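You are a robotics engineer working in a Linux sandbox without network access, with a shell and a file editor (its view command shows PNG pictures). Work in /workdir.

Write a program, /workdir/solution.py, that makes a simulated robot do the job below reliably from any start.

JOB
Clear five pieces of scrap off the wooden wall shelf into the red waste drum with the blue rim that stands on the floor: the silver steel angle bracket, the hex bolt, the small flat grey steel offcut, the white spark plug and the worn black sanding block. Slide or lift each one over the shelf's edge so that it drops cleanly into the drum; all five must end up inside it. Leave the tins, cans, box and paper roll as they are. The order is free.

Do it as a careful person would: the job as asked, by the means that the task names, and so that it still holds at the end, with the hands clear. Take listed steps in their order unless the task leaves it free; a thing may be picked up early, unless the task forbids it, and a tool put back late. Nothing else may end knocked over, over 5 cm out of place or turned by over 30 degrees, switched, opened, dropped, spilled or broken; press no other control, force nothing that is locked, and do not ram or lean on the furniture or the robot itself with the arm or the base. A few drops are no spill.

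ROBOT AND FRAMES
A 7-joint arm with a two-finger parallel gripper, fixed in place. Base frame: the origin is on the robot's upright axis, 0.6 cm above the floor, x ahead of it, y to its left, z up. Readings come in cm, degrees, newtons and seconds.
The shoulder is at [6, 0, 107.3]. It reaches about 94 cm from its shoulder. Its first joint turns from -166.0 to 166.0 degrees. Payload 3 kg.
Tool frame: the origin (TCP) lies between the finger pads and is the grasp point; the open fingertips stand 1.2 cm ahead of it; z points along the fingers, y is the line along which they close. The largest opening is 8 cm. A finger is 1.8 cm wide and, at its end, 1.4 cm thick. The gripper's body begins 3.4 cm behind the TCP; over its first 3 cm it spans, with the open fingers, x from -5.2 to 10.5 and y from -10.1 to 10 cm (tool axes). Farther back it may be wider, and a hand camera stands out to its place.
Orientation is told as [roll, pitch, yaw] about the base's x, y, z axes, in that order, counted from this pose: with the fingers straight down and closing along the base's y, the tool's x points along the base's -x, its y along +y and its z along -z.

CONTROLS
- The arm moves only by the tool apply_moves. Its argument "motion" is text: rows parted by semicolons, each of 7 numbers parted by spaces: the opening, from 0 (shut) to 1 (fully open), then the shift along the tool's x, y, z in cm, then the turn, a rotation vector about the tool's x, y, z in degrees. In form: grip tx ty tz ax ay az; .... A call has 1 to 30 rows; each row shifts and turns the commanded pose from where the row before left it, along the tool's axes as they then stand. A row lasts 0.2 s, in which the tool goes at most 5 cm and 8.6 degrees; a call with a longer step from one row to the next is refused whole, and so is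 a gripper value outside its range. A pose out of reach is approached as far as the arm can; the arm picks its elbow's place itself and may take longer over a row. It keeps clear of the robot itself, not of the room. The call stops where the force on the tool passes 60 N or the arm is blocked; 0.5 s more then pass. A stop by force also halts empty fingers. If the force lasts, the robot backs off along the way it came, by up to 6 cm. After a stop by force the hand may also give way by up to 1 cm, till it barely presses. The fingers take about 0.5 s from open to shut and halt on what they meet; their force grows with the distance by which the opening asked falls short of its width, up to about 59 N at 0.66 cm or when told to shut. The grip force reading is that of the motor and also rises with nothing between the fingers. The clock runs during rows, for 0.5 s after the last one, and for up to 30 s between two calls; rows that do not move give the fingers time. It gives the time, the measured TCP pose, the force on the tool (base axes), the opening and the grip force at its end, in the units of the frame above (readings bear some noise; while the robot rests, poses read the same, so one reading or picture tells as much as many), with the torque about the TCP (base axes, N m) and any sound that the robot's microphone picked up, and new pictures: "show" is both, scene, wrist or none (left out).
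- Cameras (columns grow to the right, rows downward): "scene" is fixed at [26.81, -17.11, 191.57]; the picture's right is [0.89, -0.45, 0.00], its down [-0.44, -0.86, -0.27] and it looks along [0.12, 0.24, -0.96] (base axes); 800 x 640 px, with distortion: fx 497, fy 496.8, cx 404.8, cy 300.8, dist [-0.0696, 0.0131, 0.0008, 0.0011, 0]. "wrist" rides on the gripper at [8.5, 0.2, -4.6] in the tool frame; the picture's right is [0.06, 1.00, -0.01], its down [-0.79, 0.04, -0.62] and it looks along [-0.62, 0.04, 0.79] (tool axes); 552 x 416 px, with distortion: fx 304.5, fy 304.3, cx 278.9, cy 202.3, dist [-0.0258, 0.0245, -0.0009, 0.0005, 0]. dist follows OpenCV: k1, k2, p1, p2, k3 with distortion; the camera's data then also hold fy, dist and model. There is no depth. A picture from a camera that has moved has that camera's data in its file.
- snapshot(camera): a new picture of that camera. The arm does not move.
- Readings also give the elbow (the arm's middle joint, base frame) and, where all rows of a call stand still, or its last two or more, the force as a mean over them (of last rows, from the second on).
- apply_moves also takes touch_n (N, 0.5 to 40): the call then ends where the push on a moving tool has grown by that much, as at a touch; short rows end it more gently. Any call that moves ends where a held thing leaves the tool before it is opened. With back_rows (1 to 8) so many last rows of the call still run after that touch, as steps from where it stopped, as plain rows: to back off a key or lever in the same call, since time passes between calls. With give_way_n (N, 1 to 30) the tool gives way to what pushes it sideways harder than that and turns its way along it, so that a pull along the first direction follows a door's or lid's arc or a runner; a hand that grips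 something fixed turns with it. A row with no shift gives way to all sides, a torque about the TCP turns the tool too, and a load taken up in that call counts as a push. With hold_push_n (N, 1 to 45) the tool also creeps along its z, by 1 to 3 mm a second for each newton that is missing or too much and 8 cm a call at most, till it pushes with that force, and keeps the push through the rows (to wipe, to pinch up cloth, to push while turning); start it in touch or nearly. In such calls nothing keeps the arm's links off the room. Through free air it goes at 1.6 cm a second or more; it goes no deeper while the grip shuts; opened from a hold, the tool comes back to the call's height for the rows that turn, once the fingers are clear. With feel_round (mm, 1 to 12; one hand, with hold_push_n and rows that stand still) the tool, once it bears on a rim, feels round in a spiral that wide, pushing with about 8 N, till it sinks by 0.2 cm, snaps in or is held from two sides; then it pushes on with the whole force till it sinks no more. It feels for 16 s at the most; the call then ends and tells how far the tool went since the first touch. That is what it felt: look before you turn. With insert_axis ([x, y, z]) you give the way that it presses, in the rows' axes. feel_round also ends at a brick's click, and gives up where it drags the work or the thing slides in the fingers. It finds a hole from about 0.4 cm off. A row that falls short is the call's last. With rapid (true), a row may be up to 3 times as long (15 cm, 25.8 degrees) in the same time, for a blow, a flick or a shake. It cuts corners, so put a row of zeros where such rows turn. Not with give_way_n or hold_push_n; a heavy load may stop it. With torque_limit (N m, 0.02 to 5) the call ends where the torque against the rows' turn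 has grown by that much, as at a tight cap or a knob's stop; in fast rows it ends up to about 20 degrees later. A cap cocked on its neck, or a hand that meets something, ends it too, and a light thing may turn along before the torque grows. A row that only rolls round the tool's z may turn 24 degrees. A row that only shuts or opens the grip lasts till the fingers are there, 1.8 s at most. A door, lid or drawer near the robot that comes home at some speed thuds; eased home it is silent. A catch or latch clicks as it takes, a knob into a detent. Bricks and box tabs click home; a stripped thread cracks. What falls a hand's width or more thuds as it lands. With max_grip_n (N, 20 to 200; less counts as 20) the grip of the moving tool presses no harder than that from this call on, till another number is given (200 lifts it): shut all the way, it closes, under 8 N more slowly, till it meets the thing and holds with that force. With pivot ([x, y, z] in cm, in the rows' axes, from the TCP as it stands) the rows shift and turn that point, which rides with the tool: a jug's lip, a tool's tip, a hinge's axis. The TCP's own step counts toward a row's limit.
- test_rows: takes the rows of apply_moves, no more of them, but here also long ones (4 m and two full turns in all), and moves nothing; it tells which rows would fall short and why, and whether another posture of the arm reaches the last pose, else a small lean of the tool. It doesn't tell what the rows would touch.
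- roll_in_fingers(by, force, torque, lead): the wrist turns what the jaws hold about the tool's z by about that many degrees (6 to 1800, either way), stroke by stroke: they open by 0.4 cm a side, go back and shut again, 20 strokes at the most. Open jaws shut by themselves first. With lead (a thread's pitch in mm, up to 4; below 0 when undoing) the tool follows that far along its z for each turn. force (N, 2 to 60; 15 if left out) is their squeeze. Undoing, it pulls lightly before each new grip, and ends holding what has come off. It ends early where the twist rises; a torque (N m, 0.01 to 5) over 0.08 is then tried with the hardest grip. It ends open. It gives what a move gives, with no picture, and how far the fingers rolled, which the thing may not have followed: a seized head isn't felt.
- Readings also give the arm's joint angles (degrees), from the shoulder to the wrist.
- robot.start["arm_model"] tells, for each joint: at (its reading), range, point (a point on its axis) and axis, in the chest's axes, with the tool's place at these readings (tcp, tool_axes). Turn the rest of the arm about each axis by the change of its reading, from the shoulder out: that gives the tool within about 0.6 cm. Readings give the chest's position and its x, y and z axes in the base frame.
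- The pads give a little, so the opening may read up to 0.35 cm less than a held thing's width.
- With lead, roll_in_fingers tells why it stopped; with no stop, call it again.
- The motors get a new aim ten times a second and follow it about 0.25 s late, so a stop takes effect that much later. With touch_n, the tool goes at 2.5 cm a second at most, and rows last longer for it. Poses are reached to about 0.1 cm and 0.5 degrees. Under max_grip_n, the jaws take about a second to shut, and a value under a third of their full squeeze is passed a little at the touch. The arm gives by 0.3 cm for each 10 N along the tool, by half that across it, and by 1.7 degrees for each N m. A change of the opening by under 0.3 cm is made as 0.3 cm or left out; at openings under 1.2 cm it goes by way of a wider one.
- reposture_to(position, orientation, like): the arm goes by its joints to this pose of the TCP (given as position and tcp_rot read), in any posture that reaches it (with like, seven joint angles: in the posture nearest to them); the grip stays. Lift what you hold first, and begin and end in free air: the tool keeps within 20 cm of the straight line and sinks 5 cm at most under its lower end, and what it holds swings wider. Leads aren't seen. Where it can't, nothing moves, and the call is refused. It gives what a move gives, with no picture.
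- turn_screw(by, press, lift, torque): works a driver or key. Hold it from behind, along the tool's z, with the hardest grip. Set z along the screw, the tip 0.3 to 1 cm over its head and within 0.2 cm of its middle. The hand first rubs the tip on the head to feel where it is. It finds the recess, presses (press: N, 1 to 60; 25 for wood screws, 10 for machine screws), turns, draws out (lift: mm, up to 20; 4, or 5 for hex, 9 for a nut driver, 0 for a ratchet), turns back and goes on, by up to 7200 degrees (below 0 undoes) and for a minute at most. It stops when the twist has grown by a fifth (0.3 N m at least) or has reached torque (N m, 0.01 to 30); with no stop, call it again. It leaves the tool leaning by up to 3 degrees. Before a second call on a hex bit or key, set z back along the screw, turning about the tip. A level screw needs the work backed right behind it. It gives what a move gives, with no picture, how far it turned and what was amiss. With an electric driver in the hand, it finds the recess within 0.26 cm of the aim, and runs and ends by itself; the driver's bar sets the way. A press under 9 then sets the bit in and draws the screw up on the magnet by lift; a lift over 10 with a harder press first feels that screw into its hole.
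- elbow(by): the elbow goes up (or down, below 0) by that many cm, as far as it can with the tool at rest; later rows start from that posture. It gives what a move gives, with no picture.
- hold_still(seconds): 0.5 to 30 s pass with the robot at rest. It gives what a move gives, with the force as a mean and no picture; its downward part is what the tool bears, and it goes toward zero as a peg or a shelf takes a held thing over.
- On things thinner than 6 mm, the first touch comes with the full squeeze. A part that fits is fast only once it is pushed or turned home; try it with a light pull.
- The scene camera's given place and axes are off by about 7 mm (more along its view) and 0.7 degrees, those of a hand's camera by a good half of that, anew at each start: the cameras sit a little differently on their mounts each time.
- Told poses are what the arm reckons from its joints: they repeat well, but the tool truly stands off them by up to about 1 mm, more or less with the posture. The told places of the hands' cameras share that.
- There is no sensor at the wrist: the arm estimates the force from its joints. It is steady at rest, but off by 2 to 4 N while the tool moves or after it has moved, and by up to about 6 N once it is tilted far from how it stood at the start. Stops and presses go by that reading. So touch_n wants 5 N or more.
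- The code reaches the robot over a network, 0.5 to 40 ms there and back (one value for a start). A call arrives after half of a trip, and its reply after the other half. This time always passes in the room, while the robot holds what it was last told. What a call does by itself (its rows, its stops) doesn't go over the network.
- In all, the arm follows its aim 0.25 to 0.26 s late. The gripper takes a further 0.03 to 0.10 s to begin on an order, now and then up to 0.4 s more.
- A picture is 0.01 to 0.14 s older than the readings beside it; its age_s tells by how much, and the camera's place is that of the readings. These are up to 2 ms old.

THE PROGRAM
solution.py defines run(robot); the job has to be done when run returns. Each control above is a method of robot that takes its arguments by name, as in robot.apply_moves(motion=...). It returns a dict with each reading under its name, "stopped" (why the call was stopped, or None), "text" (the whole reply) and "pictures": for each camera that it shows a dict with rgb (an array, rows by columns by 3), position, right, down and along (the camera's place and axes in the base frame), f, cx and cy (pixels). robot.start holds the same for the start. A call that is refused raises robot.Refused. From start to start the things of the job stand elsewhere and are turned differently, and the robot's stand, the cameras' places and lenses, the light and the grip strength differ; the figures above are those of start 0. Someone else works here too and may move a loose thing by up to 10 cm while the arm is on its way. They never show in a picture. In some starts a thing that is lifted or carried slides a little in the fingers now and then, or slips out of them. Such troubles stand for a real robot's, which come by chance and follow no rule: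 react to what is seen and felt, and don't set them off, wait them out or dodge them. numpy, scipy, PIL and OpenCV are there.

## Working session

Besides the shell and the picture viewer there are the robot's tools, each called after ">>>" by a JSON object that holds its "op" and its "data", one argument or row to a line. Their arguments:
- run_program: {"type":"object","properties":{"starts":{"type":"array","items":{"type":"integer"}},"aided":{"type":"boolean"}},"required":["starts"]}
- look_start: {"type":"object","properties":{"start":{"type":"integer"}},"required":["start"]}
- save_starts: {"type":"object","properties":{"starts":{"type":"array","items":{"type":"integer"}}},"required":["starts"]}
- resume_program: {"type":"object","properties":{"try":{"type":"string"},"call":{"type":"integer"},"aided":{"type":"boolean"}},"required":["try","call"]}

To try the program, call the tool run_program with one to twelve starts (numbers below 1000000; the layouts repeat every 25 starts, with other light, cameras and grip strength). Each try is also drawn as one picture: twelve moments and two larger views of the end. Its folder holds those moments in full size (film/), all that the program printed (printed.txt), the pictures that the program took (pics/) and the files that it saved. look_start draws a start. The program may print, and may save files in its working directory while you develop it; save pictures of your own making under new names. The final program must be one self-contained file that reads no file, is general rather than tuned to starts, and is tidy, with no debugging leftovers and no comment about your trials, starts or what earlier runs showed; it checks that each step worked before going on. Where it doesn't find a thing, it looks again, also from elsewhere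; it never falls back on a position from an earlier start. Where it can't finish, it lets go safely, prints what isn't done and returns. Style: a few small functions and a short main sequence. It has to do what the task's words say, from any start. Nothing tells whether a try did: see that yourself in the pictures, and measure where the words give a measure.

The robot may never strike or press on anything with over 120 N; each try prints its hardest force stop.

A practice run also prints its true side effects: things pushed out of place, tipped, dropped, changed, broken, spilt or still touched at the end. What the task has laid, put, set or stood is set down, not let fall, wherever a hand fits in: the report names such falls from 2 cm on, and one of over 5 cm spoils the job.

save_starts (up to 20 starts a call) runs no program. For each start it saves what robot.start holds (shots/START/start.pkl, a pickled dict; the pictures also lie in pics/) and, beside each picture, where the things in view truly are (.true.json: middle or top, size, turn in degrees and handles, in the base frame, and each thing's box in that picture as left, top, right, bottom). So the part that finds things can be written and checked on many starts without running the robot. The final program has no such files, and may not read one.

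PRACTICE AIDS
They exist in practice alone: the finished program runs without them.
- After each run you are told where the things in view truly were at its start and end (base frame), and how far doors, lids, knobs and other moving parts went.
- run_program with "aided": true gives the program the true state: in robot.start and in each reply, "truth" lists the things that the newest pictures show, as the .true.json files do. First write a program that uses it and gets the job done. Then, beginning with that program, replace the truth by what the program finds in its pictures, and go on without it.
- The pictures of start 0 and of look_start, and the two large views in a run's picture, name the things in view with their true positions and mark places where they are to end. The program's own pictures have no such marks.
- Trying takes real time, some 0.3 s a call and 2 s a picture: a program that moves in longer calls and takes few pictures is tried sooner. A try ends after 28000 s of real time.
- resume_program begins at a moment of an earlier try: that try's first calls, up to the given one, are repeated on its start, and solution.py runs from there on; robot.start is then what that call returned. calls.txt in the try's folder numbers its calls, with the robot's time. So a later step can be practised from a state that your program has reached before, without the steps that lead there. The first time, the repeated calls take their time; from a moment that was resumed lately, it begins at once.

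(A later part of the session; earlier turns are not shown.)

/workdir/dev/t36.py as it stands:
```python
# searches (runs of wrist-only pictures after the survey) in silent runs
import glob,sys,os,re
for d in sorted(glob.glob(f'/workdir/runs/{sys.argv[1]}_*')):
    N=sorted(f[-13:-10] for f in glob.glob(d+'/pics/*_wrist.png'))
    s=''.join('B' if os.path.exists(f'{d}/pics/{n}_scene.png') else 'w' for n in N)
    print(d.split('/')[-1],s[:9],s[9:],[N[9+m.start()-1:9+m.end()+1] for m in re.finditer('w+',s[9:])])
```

```bash
cd /workdir && python dev/t36.py 040; cat runs/040_start115/printed.txt; cut -c1-260 runs/040_start115/calls.txt | head -190; ls runs/040_start115/pics | head -120
```

```text
040_start112 BBwBwBwBw BBBBBBBBBB []
040_start113 BBwBwBwBw BBBBBBBBBBBBBBBBwwBB [['165', '179', '181', '184']]
040_start114 BBwBwBwBw BwwBBBBBBBBBBBBBB [['031', '045', '048', '055']]
040_start115 BBwBwBwBw BwwBBBwwwwwwwwwwBBBBBBwwwwwwwwww [['030', '044', '046', '052'], ['077', '089', '091', '093', '096', '099', '101', '104', '107', '110', '112', '118'], ['172', '182', '184', '186', '189', '191', '193', '195', '198', '201', '203']]
040_start116 BBwBwBwBw BBBBBBBBBB []
040_start117 BBwBwBwBw BBBBBBBBBBBB []
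040_start118 BBwBwBwBw BBBBBBBBBB []
040_start119 BBwBwBwBw BwwBBBBBBBBBB [['029', '042', '044', '049']]
040_start120 BBwBwBwBw BBBBBBBBBB []
040_start121 BBwBwBwBw BBBBBBBBBBBB []
040_start122 BBwBwBwBw BBBBBBBBBBBB []
040_start123 BBwBwBwBw BBBBBBBBBBBBBBBBBBBB []
Not done: not known to be in the drum: spark plug
1 1.9 s apply_moves
2 4.2 s reposture_to
3 5.1 s apply_moves
4 8.2 s reposture_to
5 9.1 s apply_moves
6 13.6 s reposture_to
7 14.6 s reposture_to
8 15.5 s apply_moves
9 16.5 s reposture_to
10 18.7 s reposture_to
11 19.6 s reposture_to
12 20.5 s apply_moves
13 21.6 s reposture_to
14 24.6 s reposture_to
15 25.6 s reposture_to
16 26.5 s apply_moves
17 27.5 s reposture_to
18 30.1 s reposture_to
19 31.7 s reposture_to
20 33.3 s apply_moves
21 36.2 s reposture_to
22 37.1 s apply_moves
23 70.0 s reposture_to
24 71.5 s apply_moves
25 72.4 s apply_moves
26 75.2 s apply_moves
27 77.1 s apply_moves
28 78.8 s apply_moves
29 81.5 s apply_moves
30 83.8 s apply_moves
31 85.0 s apply_moves
32 86.3 s apply_moves
33 87.0 s apply_moves
34 88.3 s apply_moves
35 91.5 s reposture_to
36 92.4 s apply_moves
37 93.8 s reposture_to
38 94.7 s apply_moves
39 97.0 s reposture_to
40 98.7 s reposture_to
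41 100.1 s reposture_to
42 101.6 s apply_moves
43 102.5 s apply_moves
44 106.2 s apply_moves
45 107.5 s apply_moves
46 109.6 s apply_moves
47 112.3 s apply_moves
48 113.6 s apply_moves
49 114.5 s reposture_to
50 115.6 s reposture_to
51 117.5 s reposture_to
52 119.8 s reposture_to
53 121.8 s reposture_to
54 123.8 s reposture_to
55 125.4 s apply_moves
56 140.2 s apply_moves
57 141.5 s apply_moves
58 144.4 s apply_moves
59 145.5 s apply_moves
60 148.8 s reposture_to
61 149.7 s reposture_to
62 151.8 s apply_moves
63 152.7 s apply_moves
64 155.2 s apply_moves
65 157.1 s apply_moves
66 159.0 s apply_moves
67 161.4 s apply_moves
68 163.7 s apply_moves
69 165.1 s apply_moves
70 166.4 s apply_moves
71 167.7 s apply_moves
72 170.0 s reposture_to
73 170.9 s apply_moves
74 174.0 s reposture_to
75 174.9 s apply_moves
76 177.3 s reposture_to
77 178.2 s apply_moves
78 180.7 s reposture_to
79 181.6 s apply_moves
80 183.4 s reposture_to
81 186.0 s reposture_to
82 187.7 s apply_moves
83 189.2 s reposture_to
84 190.1 s apply_moves
85 193.6 s reposture_to
86 194.5 s apply_moves
87 196.7 s reposture_to
88 200.4 s reposture_to
89 201.3 s apply_moves
90 204.9 s reposture_to
91 205.8 s apply_moves
92 207.6 s reposture_to
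93 208.5 s apply_moves
94 212.0 s reposture_to
95 214.4 s reposture_to
96 216.3 s reposture_to
97 217.6 s apply_moves
98 218.6 s apply_moves
99 222.0 s apply_moves
100 224.1 s apply_moves
101 225.8 s apply_moves
102 229.0 s apply_moves
103 230.1 s apply_moves
104 230.9 s reposture_to
105 232.9 s reposture_to
106 233.8 s reposture_to
107 235.6 s reposture_to
108 237.9 s reposture_to
109 238.8 s apply_moves
110 251.5 s apply_moves
111 253.0 s apply_moves
112 255.8 s apply_moves
113 257.2 s apply_moves
114 259.4 s reposture_to
115 260.5 s reposture_to
116 261.8 s apply_moves
117 262.7 s apply_moves
118 265.7 s apply_moves
119 267.6 s apply_moves
120 269.3 s apply_moves
121 271.9 s apply_moves
122 274.2 s apply_moves
123 275.5 s apply_moves
124 276.5 s reposture_to
125 277.6 s reposture_to
126 279.4 s reposture_to
127 281.8 s reposture_to
128 282.7 s apply_moves
129 295.7 s apply_moves
130 297.2 s apply_moves
131 299.9 s apply_moves
132 301.4 s apply_moves
133 303.2 s reposture_to
134 305.0 s reposture_to
135 307.1 s apply_moves
136 308.0 s apply_moves
137 310.6 s apply_moves
138 313.1 s apply_moves
139 314.4 s apply_moves
140 317.1 s apply_moves
141 320.8 s apply_moves
142 321.9 s apply_moves
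143 322.7 s reposture_to
144 323.7 s reposture_to
145 325.7 s reposture_to
146 330.4 s reposture_to
147 331.3 s apply_moves
148 346.1 s apply_moves
149 347.6 s apply_moves
150 350.5 s apply_moves
151 351.8 s apply_moves
152 355.0 s reposture_to
153 355.9 s apply_moves
154 357.2 s apply_moves
155 359.9 s reposture_to
156 360.8 s apply_moves
157 362.5 s reposture_to
158 363.4 s apply_moves
159 365.8 s reposture_to
160 366.7 s apply_moves
161 370.5 s reposture_to
162 371.4 s apply_moves
163 374.7 s reposture_to
164 376.3 s apply_moves
165 378.4 s reposture_to
166 379.3 s apply_moves
167 382.4 s reposture_to
168 383.4 s apply_moves
169 384.4 s reposture_to
170 387.2 s reposture_to
171 388.1 s apply_moves
172 391.4 s reposture_to
173 392.3 s apply_moves
174 394.1 s reposture_to
175 395.0 s apply_moves
176 398.9 s reposture_to
177 399.8 s apply_moves
178 400.9 s apply_moves
000_scene.json
000_scene.png
000_wrist.json
000_wrist.png
001_scene.json
001_scene.png
001_wrist.json
001_wrist.png
003_wrist.json
003_wrist.png
006_scene.json
006_scene.png
006_wrist.json
006_wrist.png
010_wrist.json
010_wrist.png
014_scene.json
014_scene.png
014_wrist.json
014_wrist.png
019_wrist.json
019_wrist.png
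024_scene.json
024_scene.png
024_wrist.json
024_wrist.png
026_wrist.json
026_wrist.png
030_scene.json
030_scene.png
030_wrist.json
030_wrist.png
044_wrist.json
044_wrist.png
046_wrist.json
046_wrist.png
052_scene.json
052_scene.png
052_wrist.json
052_wrist.png
067_scene.json
067_scene.png
067_wrist.json
067_wrist.png
077_scene.json
077_scene.png
077_wrist.json
077_wrist.png
089_wrist.json
089_wrist.png
091_wrist.json
091_wrist.png
093_wrist.json
093_wrist.png
096_wrist.json
096_wrist.png
099_wrist.json
099_wrist.png
101_wrist.json
101_wrist.png
104_wrist.json
104_wrist.png
107_wrist.json
107_wrist.png
110_wrist.json
110_wrist.png
112_wrist.json
112_wrist.png
118_scene.json
118_scene.png
118_wrist.json
118_wrist.png
130_scene.json
130_scene.png
130_wrist.json
130_wrist.png
139_scene.json
139_scene.png
139_wrist.json
139_wrist.png
151_scene.json
151_scene.png
151_wrist.json
151_wrist.png
160_scene.json
160_scene.png
160_wrist.json
160_wrist.png
172_scene.json
172_scene.png
172_wrist.json
172_wrist.png
182_wrist.json
182_wrist.png
184_wrist.json
184_wrist.png
186_wrist.json
186_wrist.png
189_wrist.json
189_wrist.png
191_wrist.json
191_wrist.png
193_wrist.json
193_wrist.png
195_wrist.json
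195_wrist.png
198_wrist.json
198_wrist.png
201_wrist.json
201_wrist.png
203_wrist.json
203_wrist.png
```

View /workdir/runs/040_start115/film.png

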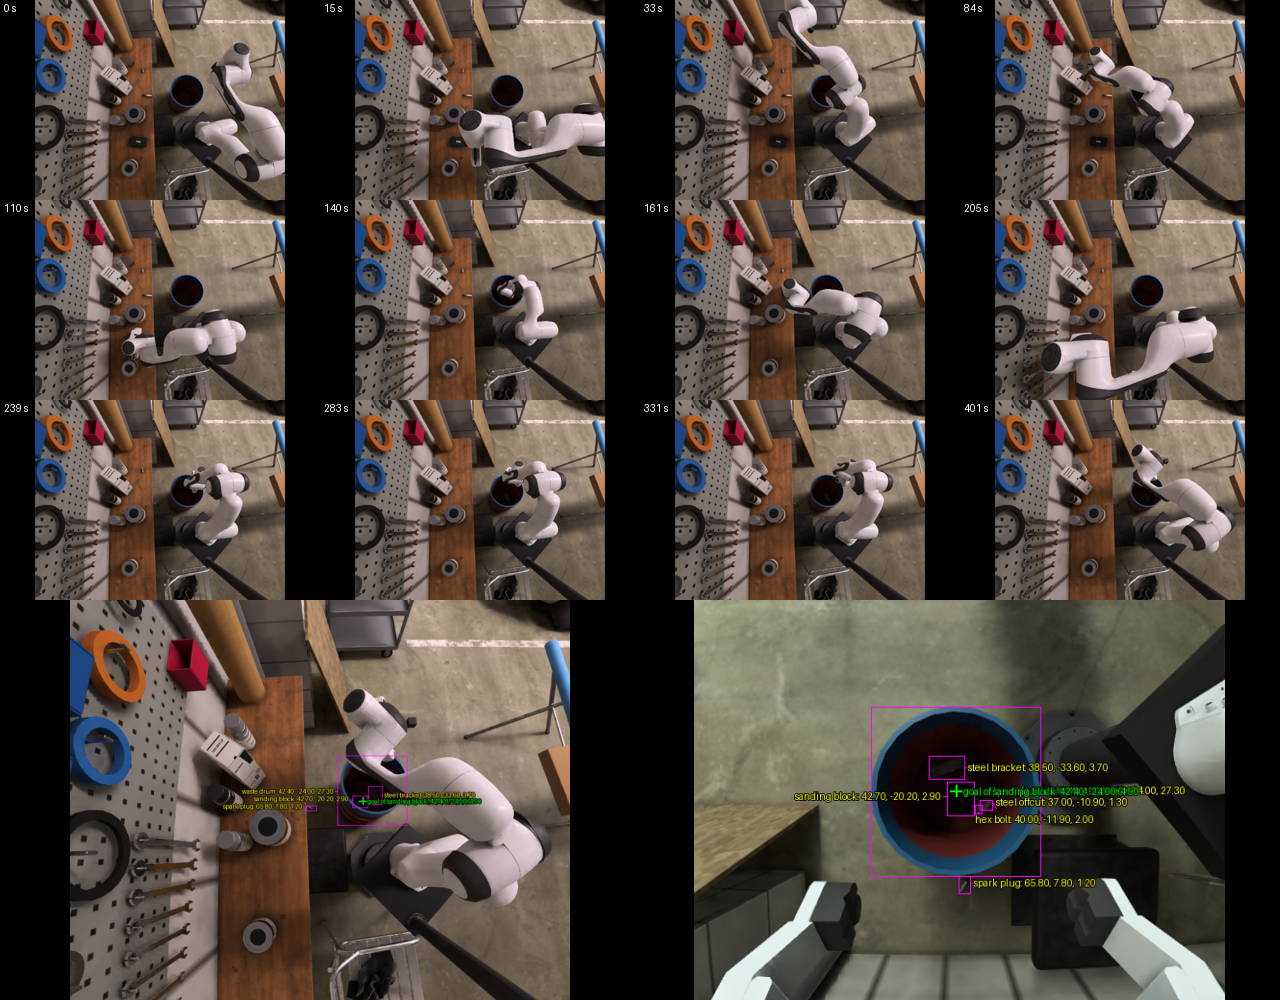

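```bash
cd /workdir && python - <<'E'
from PIL import Image
d='runs/040_start115/pics/'
ims=[Image.open(d+n) for n in ['077_wrist.png','089_wrist.png','077_scene.png','091_wrist.png']]
W=Image.new('RGB',(1400,1060))
W.paste(ims[0],(0,0));W.paste(ims[1],(560,0));W.paste(ims[2],(0,420));W.paste(ims[3],(810,420))
W.save('/tmp/m115.png')
E
grep -n "^def \|^class \|^    def " solution.py | sed -n 1,200p; ls runs/040_start115 runs/040_start115/film
```

```text
28:def unit(v):
33:def turn(axes, angles):
37:def grid(*ranges):
41:def placed(points, pose):
47:def local(points, pose):
52:def bearing(points):
56:def first(pair):
63:def climb(score, x, steps, fineness):
77:class Arm:
80:    def __init__(self, start):
96:    def hand(self, gap):
109:    def links(self, q):
119:    def tool(self, q):
123:    def balls(self, q, hand):
128:    def solve(self, p, R, seed, rounds=20):
147:    def unwound(self, q, margin):
150:    def postures(self, p, R):
160:def pose_of(reading):
164:def carried(balls, p, R):
172:class View:
175:    def __init__(self, camera, picture, arm_balls):
195:    def correct(self, error):
200:    def pixels(self, points):
204:    def corners(self, part):
213:    def scale(self, points):
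217:    def rays(self, pixels):
220:    def on_level(self, pixels, height):
224:    def sample(self, image, points):
229:def paint(image, pixels, value):
233:def brown(view):
239:def rough_shelf(views):
258:def grain_matches(views, shelf, reach):
289:def calibrate(views, shelf):
294:    def misfit(x, matches):
309:def wood_levels(views, shelf):
320:def greyness(view, levels, shelf):
336:def slab(x, y, z):
340:def ring(radius, corners=16):
345:def upright(radius, height):
349:def rod(ends, heights, radius):
381:def piece_of(name):
385:def outline(view, parts, pose):
400:def covered(view, parts, pose):
407:def cover(evidence, parts, pose):
416:def fit(evidence, parts, pose, step=1.0, fineness=0.03):
418:    def moved(x):
425:def is_round(parts):
429:def search(evidence, parts, shelf, near=None):
457:def find_drum(views, shelf, known=None):
461:    def collar(radius):
474:class Room:
477:    def __init__(self, shelf):
482:    def pieces(self):
486:    def missing(self):
489:    def learn(self, views):
504:    def prepare(self, views):
511:    def evidence(self, views, name):
528:    def agreement(self, views, name, pose, size=1.0, doubt=15):
535:    def plausible(self, views, name, pose):
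541:    def find(self, views, wanted, enough=100):
557:    def gone(self, views, name):
560:    def follow(self, views, name):
574:    def refresh(self, views, target=None):
583:    def recover(self, views):
590:    def drum_stays(self, views, held):
616:def solid(corners, pose, margin, rounded=False):
623:def solids(room, names, margin):
628:def furniture(room):
639:def everything(room, held=None):
643:def clearance(balls, obstacles):
658:def corner_distance(x, y):
663:def tightness(spare):
667:def piece_balls(name, pose):
675:def hazard(room, points):
684:def over_drum(room, point):
689:class Router:
692:    def __init__(self, room, arm, gaps, grasp=None):
701:    def spare(self, q):
704:    def toll(self, q):
713:    def legs(self, a, b):
722:    def scatter(self, start, end, count):
732:    def chain(self, start, end, count):
756:    def straighten(self, q):
765:    def polish(self, q):
775:    def way(self, start, end):
819:def lowest_tip(R, offset=0.0):
826:def room_for_hand(room, name, balls, at_piece=False):
836:def within_reach(room, arm, p, R):
842:def first_within_reach(room, arm, p, R, order, count):
851:def grasps(room, arm, name):
869:def better_places(room, arm, name):
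888:def finger_poses(room, arm, name, kind, gap):
907:def slides(room, arm, name):
922:def approach(room, arm, action):
945:def releases(router):
964:def plan_carry(room, arm, grasp, start):
984:class Hand:
987:    def __init__(self, robot):
992:    def position(self):
996:    def gap(self):
1000:    def posture(self):
1004:    def call(self, control, **arguments):
1013:    def send(self, steps, openings=None, **options):
1017:    def move(self, point, axes=None, step=1.0, **options):
1025:    def travel(self, postures):
1037:    def press(self, force):
1042:    def grip(self, opening):
1046:    def shut(self, width):
1054:    def holds(self):
1057:    def views(self):
1061:    def look(self, show="both"):
1066:def view_from(hand, room, station, show):
1079:def tour(hand, room, stations, shows=("wrist", "both")):
1083:def locate_shelf(hand):
1096:def survey(hand):
1113:def seek(hand, room):
1125:def apart(actions, p, R):
1131:def choose(hand, room, actions, tried, limit):
1147:def next_action(hand, room, tried):
1159:def is_ready(hand, action):
1164:def get_ready(hand, room, action):
1173:def come_down(hand, room, action):
1184:def back_out(hand, action):
1191:def slide(hand, room, action):
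1209:def pick_up(hand, room, action):
1217:def held_parts(hand, room, action):
1222:def carry(hand, room, action, plan):
1240:def discard(hand, room, action):
1257:def clear_shelf(hand, room):
1271:def rest(hand, room):
1279:def run(robot):
runs/040_start115:
calls.txt
film
film.png
pics
printed.txt
solution.py

runs/040_start115/film:
00_0s.png
01_15s.png
02_33s.png
03_84s.png
04_110s.png
05_140s.png
06_161s.png
07_205s.png
08_239s.png
09_283s.png
10_331s.png
11_401s.png
```

View /tmp/m115.png

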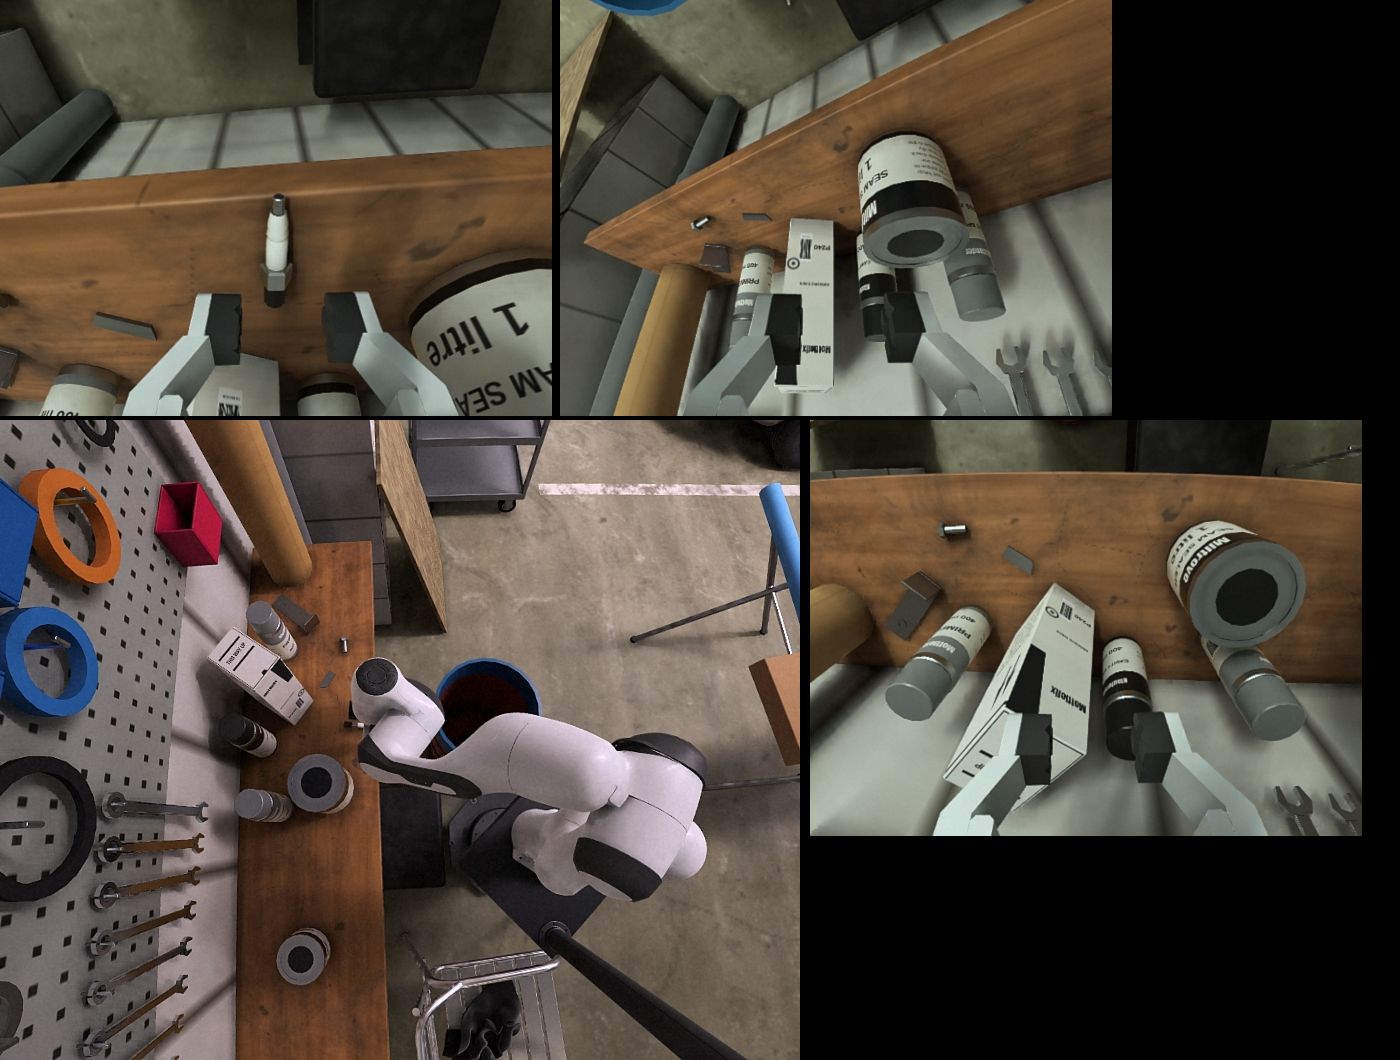

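```bash
cd /workdir && sed -n 660,1290p solution.py
```

```text
    return np.sqrt(np.maximum(x, 0) ** 2 + np.maximum(y, 0) ** 2) + np.minimum(np.maximum(x, y), 0)


def tightness(spare):
    return np.where(spare > 0, 3.5 * np.exp(-np.abs(spare) / 2) / (np.abs(spare) + 0.3), np.inf)


def piece_balls(name, pose):
    """The piece as small balls."""
    points = np.vstack([a + share * (b - a) for share in (0, 1, 0.2, 0.4, 0.6, 0.8)
                        for part in SHAPES[name] for a, b in itertools.combinations(part, 2)])
    points = points[np.unique(np.round(points / np.ptp(points, axis=0) * [5, 2, 1.2]), axis=0, return_index=True)[1]]
    return np.c_[placed(points, pose), np.full(len(points), 0.2)]


def hazard(room, points):
    """How likely a thing that falls from these points ends neither on the shelf nor in the drum."""
    u, v, w = local(points, room.shelf).T
    inside = np.minimum(v, np.minimum(u, SHELF_LENGTH - u))
    off_shelf = np.where(w > 0, np.clip(1 - inside / (4 + w.clip(0) / 3), 0, 1) + w / 80, 1)
    off_drum = (np.linalg.norm(points[:, :2] - room.drum[:2], axis=1) - room.drum[3] + 6) / 5
    return np.minimum(off_shelf, off_drum).clip(0, 1)


def over_drum(room, point):
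    _, v, w = local(point, room.shelf)
    return (v < -5 or w < 0) and np.linalg.norm(point[:2] - room.drum[:2]) < room.drum[3] - 2


class Router:
    """Finds ways of straight legs in joint space for the hand at the given gaps, empty or with a grasp's piece."""

    def __init__(self, room, arm, gaps, grasp=None):
        self.room, self.arm, self.obstacles = room, arm, everything(room, grasp and grasp.name)
        self.balls = np.unique(np.vstack([arm.hand(gap) for gap in gaps]), axis=0)
        self.load, self.start, self.slack = None, None, 0
        if grasp:
            piece = piece_balls(grasp.name, room.things[grasp.name])
            piece[:, :3] = (piece[:, :3] - grasp.p) @ grasp.R
            self.balls, self.load = np.vstack([self.balls, piece]), piece[:, :3].mean(0)

    def spare(self, q):
        return clearance(self.arm.balls(q, self.balls), self.obstacles)

    def toll(self, q):
        """The cost of a centimetre at these postures. A way may begin too close to something."""
        slack = self.slack * np.exp(-np.linalg.norm((q - self.start) * STRIDE, axis=1) / 15)
        cost = np.where(self.arm.unwound(q, 7), 1, np.inf) + 5 * tightness((self.spare(q) + slack) / 1.1)
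        if self.load is not None:
            p, R = self.arm.tool(q)
            cost += 15 * hazard(self.room, p + R @ self.load)
        return cost

    def legs(self, a, b):
        """The costs of going straight from the postures a to the postures b, and of halting there."""
        length = np.linalg.norm((b - a) * STRIDE, axis=1)
        q = np.linspace(a, b, int(length.max() / 1.5) + 3).reshape(-1, 7)
        p, toll = self.arm.tool(q)[0].reshape(-1, len(length), 3), self.toll(q).reshape(-1, len(length))
        dips = p[:, :, 2].min(0) < p[[0, -1], :, 2].min(0) - 3
        strays = np.linalg.norm(p - np.linspace(p[0], p[-1], len(p)), axis=2).max(0) > 14
        return np.where(dips | strays, np.inf, (length + 0.1) * toll.mean(0) + 4 * toll[-1])

    def scatter(self, start, end, count):
        """Postures about the two ends and all over the space between them."""
        q = start + RANDOM.uniform(-0.5, 1.5, (count, 1)).clip(0, 1) * (end - start)
        p, R = self.arm.tool(q)
        u = local(p, self.room.shelf)[:, 0]
        spots = p + RANDOM.normal(size=p.shape) * RANDOM.choice([2, 5, 12], (count, 1))
        spots[::2] = placed(RANDOM.uniform([u.min() - 12, -28, 3], [u.max() + 12, 14, 42], spots[::2].shape), self.room.shelf)
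        q[:, [0, 6]] += (bearing(spots) - bearing(p))[:, None]
        return self.arm.solve(spots, R, q, 6)[0]

    def chain(self, start, end, count):
        """The cheapest chain of short, free legs through scattered postures, or None."""
        q = np.vstack([start, end, self.scatter(start, end, count)])
        toll = self.toll(q)
        free = np.isfinite(toll)
        if not free[:2].all() or free.sum() < 20:
            return None
        q, toll = q[free], toll[free]
        length, near = KDTree(q * STRIDE).query(q * STRIDE, 16)
        costs = length * (toll[:, None] + toll[near]) / 2 + 0.01
        graph = csr_matrix((costs.ravel(), near.ravel(), np.arange(0, near.size + 1, 16)))
        graph = graph.maximum(graph.T)
        for _ in range(40):
            before, path = dijkstra(graph, indices=1, return_predecessors=True)[1], np.array([0])
            while before[path[-1]] >= 0:
                path = np.append(path, before[path[-1]])
            if len(path) == 1:
                break
            blocked = np.flatnonzero(self.legs(q[path[:-1]], q[path[1:]]) == np.inf)
            if not len(blocked):
                return q[path]
            graph[path[blocked], path[blocked + 1]] = graph[path[blocked + 1], path[blocked]] = np.inf
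        return None

    def straighten(self, q):
        """The chain without the corners that it is better off without."""
        costs, chains = [0], [[0]]
        for k in range(1, len(q)):
            total = costs + self.legs(q[:k], q[k])
            costs.append(total.min())
            chains.append(chains[total.argmin() if total.min() < np.inf else -1] + [k])
        return q[chains[-1]]

    def polish(self, q):
        """The chain with a corner more in each leg, and each corner moved to where it serves best."""
        q = np.vstack([np.stack([q[:-1], (q[:-1] + q[1:]) / 2], 1).reshape(-1, 7), q[-1]])
        for spread, k in itertools.product((6, 4, 2), range(1, len(q) - 1)):
            shifts, twists = RANDOM.normal(size=(2, 40, 3)) * np.linspace(0, spread, 40)[:, None]
            p, R = self.arm.tool(q[k:k + 1])
            trials = self.arm.solve(p + shifts, Rotation.from_rotvec(twists, degrees=True).as_matrix() @ R, q[k], 3)[0]
            q[k] = trials[np.argmin(self.legs(q[k - 1], trials) + self.legs(trials, q[k + 1]))]
        return q

    def way(self, start, end):
        """The postures to go through, or None."""
        self.start, self.slack = start, max(0, 0.2 - self.spare(start[None])[0])
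        for count in (3000, 9000):
            q = self.chain(start, end, count)
            if q is not None:
                for _ in range(0 if self.load is None else 2):
                    q = self.polish(self.straighten(q))
                return list(self.straighten(q)[1:])
        return None


# ---------------------------------------------------------------- what to do with a piece

TAKE, DRAG, PUSH = "take", "drag", "push"
HOVER = 5.5
Action = collections.namedtuple("Action", "cost name kind p R gap width shift hover above posture", defaults=[None] * 3)
# Where a piece may be held: x along it, height of the fingertips, turn of the jaws, width, cost.
HOLDS = {
    BLOCK: [(x, z, 0, 6.7, abs(x) / 3 + z / 3) for x in (0, -1.5, 1.5, -3, 3, -4.4, 4.4) for z in (0.6, 1.4)],
    BRACKET: [(x, 0, 0, 4.4, 7 + abs(x - 1.7) / 1.5) for x in (-5.8, -4.5, -3, -1, 1, 3)]
    + [(6.8, 2, 0, 4.4, 5), (6.8, 2.6, 90, 0.4, 0)],
    PLUG: [(1.05, 0, 0, 1.8, 0), (-1.2, 0, 0, 1.1, 0.6), (-2.5, 0, 0, 1.1, 1.2), (3.3, 0, 0, 1.2, 1)],
    BOLT: [(-0.5, 0, 0, 1.2, 0), (-1.3, 0, 0, 1.2, 0.8)],
    OFFCUT: [(x, 0, 0, 2.0, abs(x + 0.3)) for x in (-1.6, -0.3, 1)],
    BLOCK + ", on its side": [(x, 3.6, 0, 3.4, abs(x) / 3) for x in (0, -2, 2, -4, 4)],
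    BRACKET + ", on its left": [(x, 2, 0, 0.4, abs(x - 1.7) / 3) for x in (-5.8, -3, -1, 1.7, 4)],
    BRACKET + ", on its right": [(x, 2, 0, 0.4, abs(x - 1.7) / 3) for x in (-5.8, -3, -1, 1.7, 4)],
    BRACKET + ", on its end": [(0, 11, 90, 0.4, 0), (0, 11, 0, 4.4, 1)],
    BRACKET + ", upside down": [(x, 1 + x / 3, 0, 4.4, abs(x - 1.7) / 3) for x in (-3, -1, 1.7, 4)],
    BOLT + ", on its head": [(0, 1.6, across, 1.2, 0) for across in range(0, 180, 30)],
}
SKEWS = {BLOCK: (0, -7, 7), BRACKET: (0, -10, 10), PLUG: (0, -15, 15, -30, 30), BOLT: (0, -20, 20), OFFCUT: (0, -12, 12, -24, 24)}
# Where a fingertip may bear on a piece to drag it, or stand beside it to push it.
SPOTS = {
    (BLOCK, DRAG): grid((0, -2.5, 2.5, -4.6, 4.6), (0, -1.8, 1.8), (3.4,)),
    (BLOCK, PUSH): np.vstack([grid((-8.3, 8.3), (0, -2, 2), (1.5,)), grid((0, -2, 2), (-5.5, 5.5), (1.5,))]),
    (BRACKET, DRAG): grid((-6.2, -4, -1, 2, 4.5), (0, -1.3, 1.3), (0.4,)),
    (PLUG, DRAG): np.array([(3.4, 0, 1.35), (1.05, 0, 1.6), (-1, 0, 1.25), (-2.8, 0, 1.1)]),
    (BOLT, DRAG): np.array([(-1.5, 0, 1.25), (-0.6, 0, 1.4), (1.65, 0, 2.1)]),
    (OFFCUT, DRAG): grid((-2.1, -1.4, -0.2, 1, 1.7), (-0.4, 0, 0.4), (0.3,)),
}


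def lowest_tip(R, offset=0.0):
    """Where the lower fingertip, offset cm from the tool's axis, bears on a level top; counted from the TCP."""
    corners = slab((-0.9, 0.9), (-0.7, 0.7), (1.2,)) @ R.mT - offset * np.sign(R[:, 2:, 1:2]) * R[:, None, :, 1]
    weights = np.exp(-corners[..., 2:] / 0.4)
    return np.c_[(corners[..., :2] * weights).sum(1) / weights.sum(1), corners[..., 2].min(1)]


def room_for_hand(room, name, balls, at_piece=False):
    """Room to spare for the hand at work on the named piece, which only the fingertips may touch; negative if there is none."""
    fits = clearance(balls, solids(room, set(room.pieces) - {name}, 0.3)) > 0
    fits &= clearance(balls[:, FINGER_BALLS:], [solid(SHELF[0], room.shelf, 0.4)]) > 0
    if at_piece:
        fits &= clearance(balls[:, FINGER_BALLS:], solids(room, [name], 0.2)) > 0
        fits &= clearance(balls[:, :FINGER_BALLS] + [0, 0, 0.4, 0], solids(room, [name], 0)) > 0
    return np.where(fits, clearance(balls, furniture(room)), -5)


def within_reach(room, arm, p, R):
    """Whether the arm gets the tool to these poses with its forearm and elbow clear."""
    q, there = arm.postures(p, R)
    return there & (clearance(arm.balls(q, np.zeros((0, 4))), everything(room)) > 0.5)


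def first_within_reach(room, arm, p, R, order, count):
    """The first count of the poses, taken in that order, that are within reach."""
    found = []
    for batch in np.split(order, range(2 * count, len(order), 2 * count)):
        if len(batch) and len(found) < count:
            found += list(batch[within_reach(room, arm, p[batch], R[batch])])
    return np.array(found[:count], int)


def grasps(room, arm, name):
    """The ways to take the piece where it lies."""
    pose, found = room.things[name], []
    for (across, width), holds in itertools.groupby(HOLDS[name], lambda hold: hold[2:4]):
        holds = np.array(list(holds))
        for skew in SKEWS[piece_of(name)]:
            gap = min(8, (width + 1.8 * np.sin(np.radians(abs(skew)))) / np.cos(np.radians(skew)) + 1.8)
            trials = grid(range(len(holds)), (0, 180), np.arange(-35, 57, 7), (0, -9, 9, -18, 18))
            index, flip, lean, tilt = trials[np.abs(trials[:, 3]) * (gap + 3) / 100 <= holds[trials[:, 0].astype(int), 1]].T
            x, z, _, _, cost = holds[index.astype(int)].T
            R = turn("xyz", np.c_[tilt, lean, pose[3] + across + skew + flip]) @ FINGERS_DOWN
            p = placed(np.c_[x, 0 * x, z], pose) - lowest_tip(R) * [0.5, 0.5, 1]
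            spare = room_for_hand(room, name, carried(arm.hand(gap), p, R), at_piece=True)
            cost = cost + abs(skew) / 15 + np.abs(tilt) / 9 + (lean / 35) ** 2 + tightness(spare)
            found += [Action(cost[k], name, TAKE, p[k], R[k], gap, width, np.zeros(3)) for k in np.flatnonzero(cost < np.inf)]
    return found


def better_places(room, arm, name):
    """Straight shifts that bring the piece to where it is easier to take, as (cost, shift): the best of each heading."""
    pose, found = room.things[name], {}
    others = solids(room, set(room.things) - {name}, 0.5) + [solid(WALL, room.shelf, 0)]
    piece, from_edge = piece_balls(name, pose), 3 + np.ptp(np.vstack(SHAPES[name])[:, 0]) / 5
    for heading, length in grid(np.arange(-210, 31, 20), (3, 6, 10, 15)):
        shift = placed([length, 0, 0], [0, 0, 0, room.shelf[3] + heading])
        spare = clearance(piece + np.linspace(0, 1, 12)[:, None, None] * np.r_[shift, 0], others)
        u, v, _ = local(pose[:3] + shift, room.shelf)
        if spare.min() >= min(0, spare[0] - 0.05) and 4 < u < SHELF_LENGTH - 4 and v > from_edge:
            room.things[name] = pose + np.r_[shift, 0]
            ease = min([action.cost for action in grasps(room, arm, name)] + [8 + v / 5 - spare[-1] / 2])
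            room.things[name] = pose
            cost = ease + length / 12 + np.exp(-spare[1:]).mean() + np.exp(-spare[-1] / 3)
            if all(cost < other for (way, _), (other, _) in found.items() if way == heading):
                found[heading, length] = cost, shift
    return sorted(found.values(), key=first)[:14]


def finger_poses(room, arm, name, kind, gap):
    """Costs, room to spare, spots and tool poses for a fingertip on or beside the piece, bred from random ones."""
    pose, choices = room.things[name], SPOTS[name, kind]
    spots, angles = RANDOM.choice(choices, 6000), RANDOM.uniform([-42, -34, 0], [42, 62, 360], (6000, 3))
    for spread in (7, 5, 3, 2, 1, None):
        R = turn("xyz", angles) @ FINGERS_DOWN
        p = placed(spots, pose) - lowest_tip(R, gap / 2 + (0.7 if gap or kind == DRAG else 0))
        spare = room_for_hand(room, name, carried(arm.hand(gap), p, R), at_piece=True)
        off_middle = (spots[:, :2] / (np.abs(choices[:, :2]).max(0) + 0.3)) ** 2
        cost = 1.5 + gap / 8 + (angles[:, 1] / 45) ** 2 + np.abs(angles[:, 0]) / 20 + (kind == DRAG) * off_middle.sum(1)
        best = first_within_reach(room, arm, p, R, np.argsort(cost + np.where(spare > 0, tightness(spare), 12 - 10 * spare)), 250)
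        if spread is None or not len(best):
            return cost[best], spare[best], placed(spots[best], pose), p[best], R[best]
        offspring = np.tile(best, 4)
        spots, angles = spots[offspring], angles[offspring]
        spots[-len(best):] = RANDOM.choice(choices, len(best))
        angles[len(best):] += RANDOM.normal(0, spread, (3 * len(best), 3))


def slides(room, arm, name):
    """The ways to draw the piece out with the shut fingers, or with one finger of the open hand."""
    pose, places, found = room.things[name], better_places(room, arm, name), []
    for kind, gap in itertools.product([kind for piece, kind in SPOTS if piece == name], (0, 8)):
        cost, spare, spots, p, R = finger_poses(room, arm, name, kind, gap)
        balls = carried(arm.hand(gap), p, R)
        for ease, shift in places if len(p) else []:
            along = [room_for_hand(room, name, balls + np.r_[shift * share, 0]) for share in np.linspace(0.1, 1, 10)]
            ahead, aside, _ = local(pose[:3] - spots, [0, 0, 0, bearing(shift)]).T
            lever = np.abs(aside) / 4 if kind == DRAG else np.where(ahead > 2 * np.abs(aside), np.abs(aside) / 2, np.inf)
            total = cost + ease + lever + tightness(np.min([spare, *along], axis=0)) + ((name, kind) == (BLOCK, DRAG))
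            found += [Action(total[k], name, kind, p[k], R[k], gap, None, shift) for k in np.flatnonzero(total < np.inf)]
< truncated lines 260-292 >
...360, (count, 1))) @ FINGERS_DOWN
    entry = room.drum[:3] + RANDOM.normal(size=(count, 3)) * [8, 8, 0] * spread
    p = entry[:, None] + R[:, None, :, 2] / R[:, None, 2:, 2] * heights[:, None]
    p, R = p.reshape(-1, 3), np.repeat(R, len(heights), 0)
    q, there = arm.postures(p, R)
    spare = np.minimum.accumulate(np.where(there, router.spare(q) - 1, -1).reshape(count, -1), axis=1)
    piece = p + R @ router.load
    risk = hazard(room, piece).reshape(count, -1)
    cost = piece[:, 2].reshape(count, -1) / 3 + tightness(spare) + 10 * risk[:, :1] + np.where(risk > 0, np.inf, 0)
    q, p = q.reshape(count, -1, 7), p.reshape(count, -1, 3)
    return [(cost[k].min(), q[k, 0], p[k, cost[k].argmin()]) for k in range(count) if cost[k].min() < np.inf]


def plan_carry(room, arm, grasp, start):
    """The way from the posture to above the drum, and the point at which to let go; None if there is none."""
    router = Router(room, arm, [grasp.width], grasp)
    for _, gate, point in sorted(releases(router), key=lambda option: option[0] + abs(option[1][6] - start[6]) / 150)[:3]:
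        if way := router.way(start, gate):
            return way, point
    return None


# ---------------------------------------------------------------- moving and looking

# Where the hand's camera stands, what it looks at, and what is up for it, in the shelf's frame.
INWARD = (0, 1, 0)
MIDDLE_STATIONS = [((55, -18, 30), (75, 15, 0), UP), ((85, -12, 40), (62, 14, 0), UP)]
OUTER_STATIONS = [((45, -12, 38), (28, 14, 0), INWARD), ((16, -14, 32), (36, 15, 0), UP),
                  ((90, -18, 28), (108, 14, 0), UP), ((118, -12, 34), (102, 14, 0), INWARD),
                  ((95, -30, 35), (105, -20, -35), INWARD)]
SPARE_STATIONS = [((u, 6, 42), (u, 22, 0), INWARD) for u in (105, 80, 55, 30)] + [((70, -30, 25), (95, -20, -35), UP)]


class Hand:
    """The robot as the rest of the program uses it."""

    def __init__(self, robot):
        self.robot, self.arm, self.reading = robot, Arm(robot.start), robot.start
        self.opening, self.thuds = 8.0, 0

    @property
    def position(self):
        return np.array(self.reading["position"], float)

    @property
    def gap(self):
        return self.reading["finger_gap"]

    @property
    def posture(self):
        p, R = pose_of(self.reading)
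        return self.arm.solve(p[None], R[None], self.reading["joint angles"])[0][0]

    def call(self, control, **arguments):
        """Whether the call ran to its end."""
        try:
            self.reading = control(**arguments)
        except self.robot.Refused:
            return False
        self.thuds += "thud" in str(self.reading.get("heard"))
        return not self.reading["stopped"]

    def send(self, steps, openings=None, **options):
        rows = np.c_[(np.full(len(steps), self.opening) if openings is None else openings) / 8, steps]
        return self.call(self.robot.apply_moves, motion=";".join(" ".join(f"{x:.4f}" for x in row) for row in rows), **options)

    def move(self, point, axes=None, step=1.0, **options):
        """Go straight to the point by step cm a row, turning the tool to the axes; False if it doesn't get there."""
        p, R = pose_of(self.reading)
        twist = Rotation.from_matrix(R.T @ (R if axes is None else axes)).as_rotvec(degrees=True)
        count = int(min(max(np.linalg.norm(point - p) / step, np.linalg.norm(twist) / 4), 29)) + 1
        shifts = Rotation.from_rotvec(-np.outer(range(count), twist) / count, degrees=True).apply((point - p) @ R)
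        return self.send(np.c_[shifts, np.tile(twist, (count, 1))] / count, **options) and np.linalg.norm(self.position - point) < 1

    def travel(self, postures):
        """Go through the postures by the joints; False if the arm is stopped or what it holds is gone."""
        if postures is None:
            return False
        laden = self.holds()
        for q, p, R in zip(postures, *self.arm.tool(np.array(postures))):
            angles = Rotation.from_matrix(R @ FINGERS_DOWN).as_euler("xyz", degrees=True)
            arrived = self.call(self.robot.reposture_to, position=p.tolist(), orientation=angles.tolist(), like=q.tolist())
            if not arrived or laden != self.holds():
                return False
        return True

    def press(self, force):
        for _ in range(4):
            if self.reading["contact_force"][2] < force:
                self.move(self.position - UP * 0.2)

    def grip(self, opening):
        self.opening = opening
        self.send(np.zeros((3, 6)))

    def shut(self, width):
        """Close in small steps, so that a thing of this width has time to turn square to the pads."""
        self.opening = 0
        for _ in range(3):
            openings = np.r_[np.arange(self.gap - 0.35, max(width - 0.9, 0), -0.35), 0, 0]
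            if self.send(np.zeros((len(openings), 6)), openings):
                return

    def holds(self):
        return self.opening == 0 and self.gap > 0.15

    def views(self):
        balls = self.arm.balls(self.posture[None], self.arm.hand(self.gap))[0]
        return [View(camera, picture, balls) for camera, picture in self.reading["pictures"].items()]

    def look(self, show="both"):
        self.send(np.zeros((2, 6)), show=show)
        return self.views()


def view_from(hand, room, station, show):
    """Pictures from a station, drawn in towards the robot as far as need be; none if the arm can't get there."""
    eye, target, upward = station
    eyes = placed(np.linspace(eye, (70, -15, 42), 20), room.shelf)
    along = unit(placed(target, room.shelf) - eyes)
    right = unit(np.cross(turn("z", room.shelf[3]) @ upward, along))
    R = np.stack([right, np.cross(along, right), along], -1) @ hand.arm.lens_axes
    q, there = hand.arm.postures(eyes - R @ hand.arm.lens, R)
    router = Router(room, hand.arm, [hand.gap])
    there &= router.spare(q) > 1.5
    return hand.look(show) if there.any() and hand.travel(router.way(hand.posture, q[there.argmax()])) else []


def tour(hand, room, stations, shows=("wrist", "both")):
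    return [view for station, show in zip(stations, itertools.cycle(shows)) for view in view_from(hand, room, station, show)]


def locate_shelf(hand):
    """The shelf's rough pose in the scene camera, with the arm drawn aside if it hides too much; None if it doesn't show."""
    views = [view for view in hand.views() if view.camera == "scene"]
    for swing, enough in ((0, 0.5), (35, 0.5), (-70, 0.35)):
        if swing:
            hand.move(turn("z", bearing(hand.position) + swing) @ [36, 0, 126], step=3, touch_n=15)
            views += hand.look("scene")
        score, shelf = rough_shelf(views)
        if score > enough:
            return shelf
    return None


def survey(hand):
    """Look the room over from well above the shelf; None if the shelf or the drum isn't found."""
    room = Room(locate_shelf(hand))
    if room.shelf is None:
        return None
    hand.move(hand.position + UP * max(0, room.shelf[2] + 31 - hand.position[2]), step=2, show="both")
    views = hand.views() + tour(hand, room, MIDDLE_STATIONS)
    room.shelf = rough_shelf(views)[1]
    for stations in (OUTER_STATIONS, SPARE_STATIONS):
        views += tour(hand, room, stations)
        room.learn(views)
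        if room.drum is not None and not room.missing and {ROLL, *STANDING} <= set(room.things):
            break
    room.surveyed = True
    return None if room.drum is None else room


def seek(hand, room):
    """Look for the missing pieces from ever more stations, the nearest first."""
    here, views = local(hand.position, room.shelf), []
    stations = sorted(MIDDLE_STATIONS + OUTER_STATIONS[:-1] + SPARE_STATIONS[:-1], key=lambda station: abs(station[1][0] - here[0]))
    while room.missing and stations:
        views += tour(hand, room, [stations.pop(0), stations.pop(0)], ["wrist"])
        if views:
            room.recover(views)


# ---------------------------------------------------------------- the job

def apart(actions, p, R):
    """How far the tool has to go and turn from the pose to each of the actions, in cm."""
    turns = Rotation.from_matrix(R.T @ np.array([action.R for action in actions])).magnitude()
    return np.linalg.norm([action.p for action in actions] - p, axis=1) + 12 * turns


def choose(hand, room, actions, tried, limit):
    """The best action that the arm can carry out, rather one close at hand, rather none like those tried; or None."""
    if not actions:
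        return None
    cost = np.array([action.cost for action in actions])
    for weight, old in tried:
        alike = np.array([(action.name, action.kind) == (old.name, old.kind) for action in actions])
        cost += weight * alike * (1 + 2 * np.exp(-apart(actions, old.p, old.R) / 6))
    p, R = pose_of(hand.reading)
    away = apart(actions, p + HOVER * R[:, 2], R)
    order = np.argsort(cost + np.minimum(away / 8, 1.5) + away / 200)
    poses = np.array([action.p for action in actions]), np.array([action.R for action in actions])
    order = first_within_reach(room, hand.arm, *poses, order[cost[order] < limit], 300)
    return next(filter(None, (approach(room, hand.arm, actions[k]) for k in order)), None)


def next_action(hand, room, tried):
    """An easy grasp if there is one; else the best of the harder grasps and of the slides that make them easier."""
    for room.margin in MARGINS:
        takes = [action for name in room.pieces for action in grasps(room, hand.arm, name)]
        action = choose(hand, room, takes, tried, 3.5) or choose(
            hand, room, takes + [action for name in room.pieces for action in slides(room, hand.arm, name)], tried, 30)
        if action:
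            return action
    room.margin = MARGINS[0]
    return None


def is_ready(hand, action):
    p, R = pose_of(hand.reading)
    return apart([action], p + action.p - action.hover, R)[0] < 4.5


def get_ready(hand, room, action):
    """Bring the hand over the piece and look at it from there."""
    arrived = hand.travel(Router(room, hand.arm, [hand.gap, action.gap]).way(hand.posture, action.posture))
    if arrived:
        hand.grip(action.gap)
    room.refresh(hand.look(), action.name if arrived else None)
    return arrived


def come_down(hand, room, action):
    """Bring the fingers to the action's place, by touch if they are to bear there; False if they meet something sooner."""
    bears = action.kind == DRAG or action.p[2] + lowest_tip(action.R[None])[0, 2] < room.shelf[2] + 0.3
    hand.opening = action.gap
    if not all(hand.move(point, action.R, 0.5, touch_n=10) for point in (action.hover, action.above, action.p + UP * 0.5 * bears)):
        return False
    if bears:
        hand.move(action.p - UP * 0.6, action.R, 0.1, touch_n=6)
    return True


def back_out(hand, action):
    hand.grip(action.gap)
    if hand.position[2] < action.above[2]:
        hand.move(action.above)
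    hand.move(action.hover)


def slide(hand, room, action):
    """Draw the piece out to where it is easier to take; True if it came along."""
    before = room.things[action.name]
    if come_down(hand, room, action):
        if action.kind == DRAG:
            hand.press(9)
        hand.move(hand.position + action.shift, step=0.5, touch_n=20)
        hand.move(hand.position + UP * 0.8)
        gone = (hand.position - action.p) * [1, 1, 0]
        room.things[action.name] = before + np.r_[gone, 0]
        end = action._replace(p=action.p + gone, above=action.above + gone, hover=action.above + gone, shift=np.zeros(3))
        back_out(hand, approach(room, hand.arm, end) or end)
    else:
        back_out(hand, action)
    room.refresh(hand.look(), action.name)
    return np.linalg.norm((room.things.get(action.name, before) - before)[:2]) > np.linalg.norm(action.shift) / 3


def pick_up(hand, room, action):
    """Whether the piece is in the fingers and off the shelf."""
    if not come_down(hand, room, action):
        return False
    hand.shut(action.width)
    return action.width / 2 < hand.gap < action.gap - 0.3 and hand.move(action.above) and hand.holds()


def held_parts(hand, room, action):
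    p, R = pose_of(hand.reading)
    return [p + (placed(part, room.things[action.name]) - action.p) @ action.R @ R.T for part in SHAPES[action.name]]


def carry(hand, room, action, plan):
    """Bring the held piece into the drum and let go there; it is set back on the shelf if no way gets it there."""
    lifted = hand.posture
    for _ in range(3):
        if plan and hand.travel(plan[0]) and room.drum_stays(hand.look(), held_parts(hand, room, action)):
            gate = hand.position
            hand.move(plan[1], touch_n=12)
            hand.grip(8)
            hand.move(gate, step=3)
        if not hand.holds():
            hand.grip(action.gap)
            return
        plan = plan_carry(room, hand.arm, action, hand.posture)
    if any(hand.travel(Router(room, hand.arm, [action.width], action).way(hand.posture, lifted)) for _ in range(3)):
        hand.move(action.p, touch_n=6)
        back_out(hand, action)


def discard(hand, room, action):
    """Take the piece and drop it into the drum; True if it was heard to land there, else it counts as missing."""
    plan = plan_carry(room, hand.arm, action, hand.arm.solve(action.above[None], action.R[None], hand.posture)[0][0])
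    if plan is None:
        return False
    thuds = hand.thuds
    if pick_up(hand, room, action):
        carry(hand, room, action, plan)
    else:
        back_out(hand, action)
    del room.things[action.name]
    landed = hand.thuds > thuds and not hand.holds() and over_drum(room, hand.position)
    if landed:
        room.left.remove(piece_of(action.name))
    return landed


def clear_shelf(hand, room):
    """Take step after step, each chosen anew from what was last seen, till no piece can be brought any further."""
    tried, given_up = [], []
    for _ in range(70):
        if room.missing != given_up:
            seek(hand, room)
            given_up = room.missing
        action = next_action(hand, room, tried)
        if action is None or hand.holds():
            return
        step = get_ready if not is_ready(hand, action) else discard if action.kind == TAKE else slide
        tried.append((0.1 if step(hand, room, action) else 1.2, action))


def rest(hand, room):
    """Leave the hand open in free air, high over the drum."""
    u, v, w = local(room.drum[:3] * [1, 1, 0], room.shelf)
    view_from(hand, room, ((u, min(v, -14), 25), (u, v, w), INWARD), "none")
    if over_drum(room, hand.position):
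        hand.grip(8)


def run(robot):
    hand = Hand(robot)
    room = survey(hand)
    if room is None:
        print("Not done: the shelf or the drum was not found, so nothing was touched.")
        return
    for _ in range(2):
        clear_shelf(hand, room)
        rest(hand, room)
        if not room.left:
            return
    print("Not done: not known to be in the drum:", ", ".join(room.left))
```

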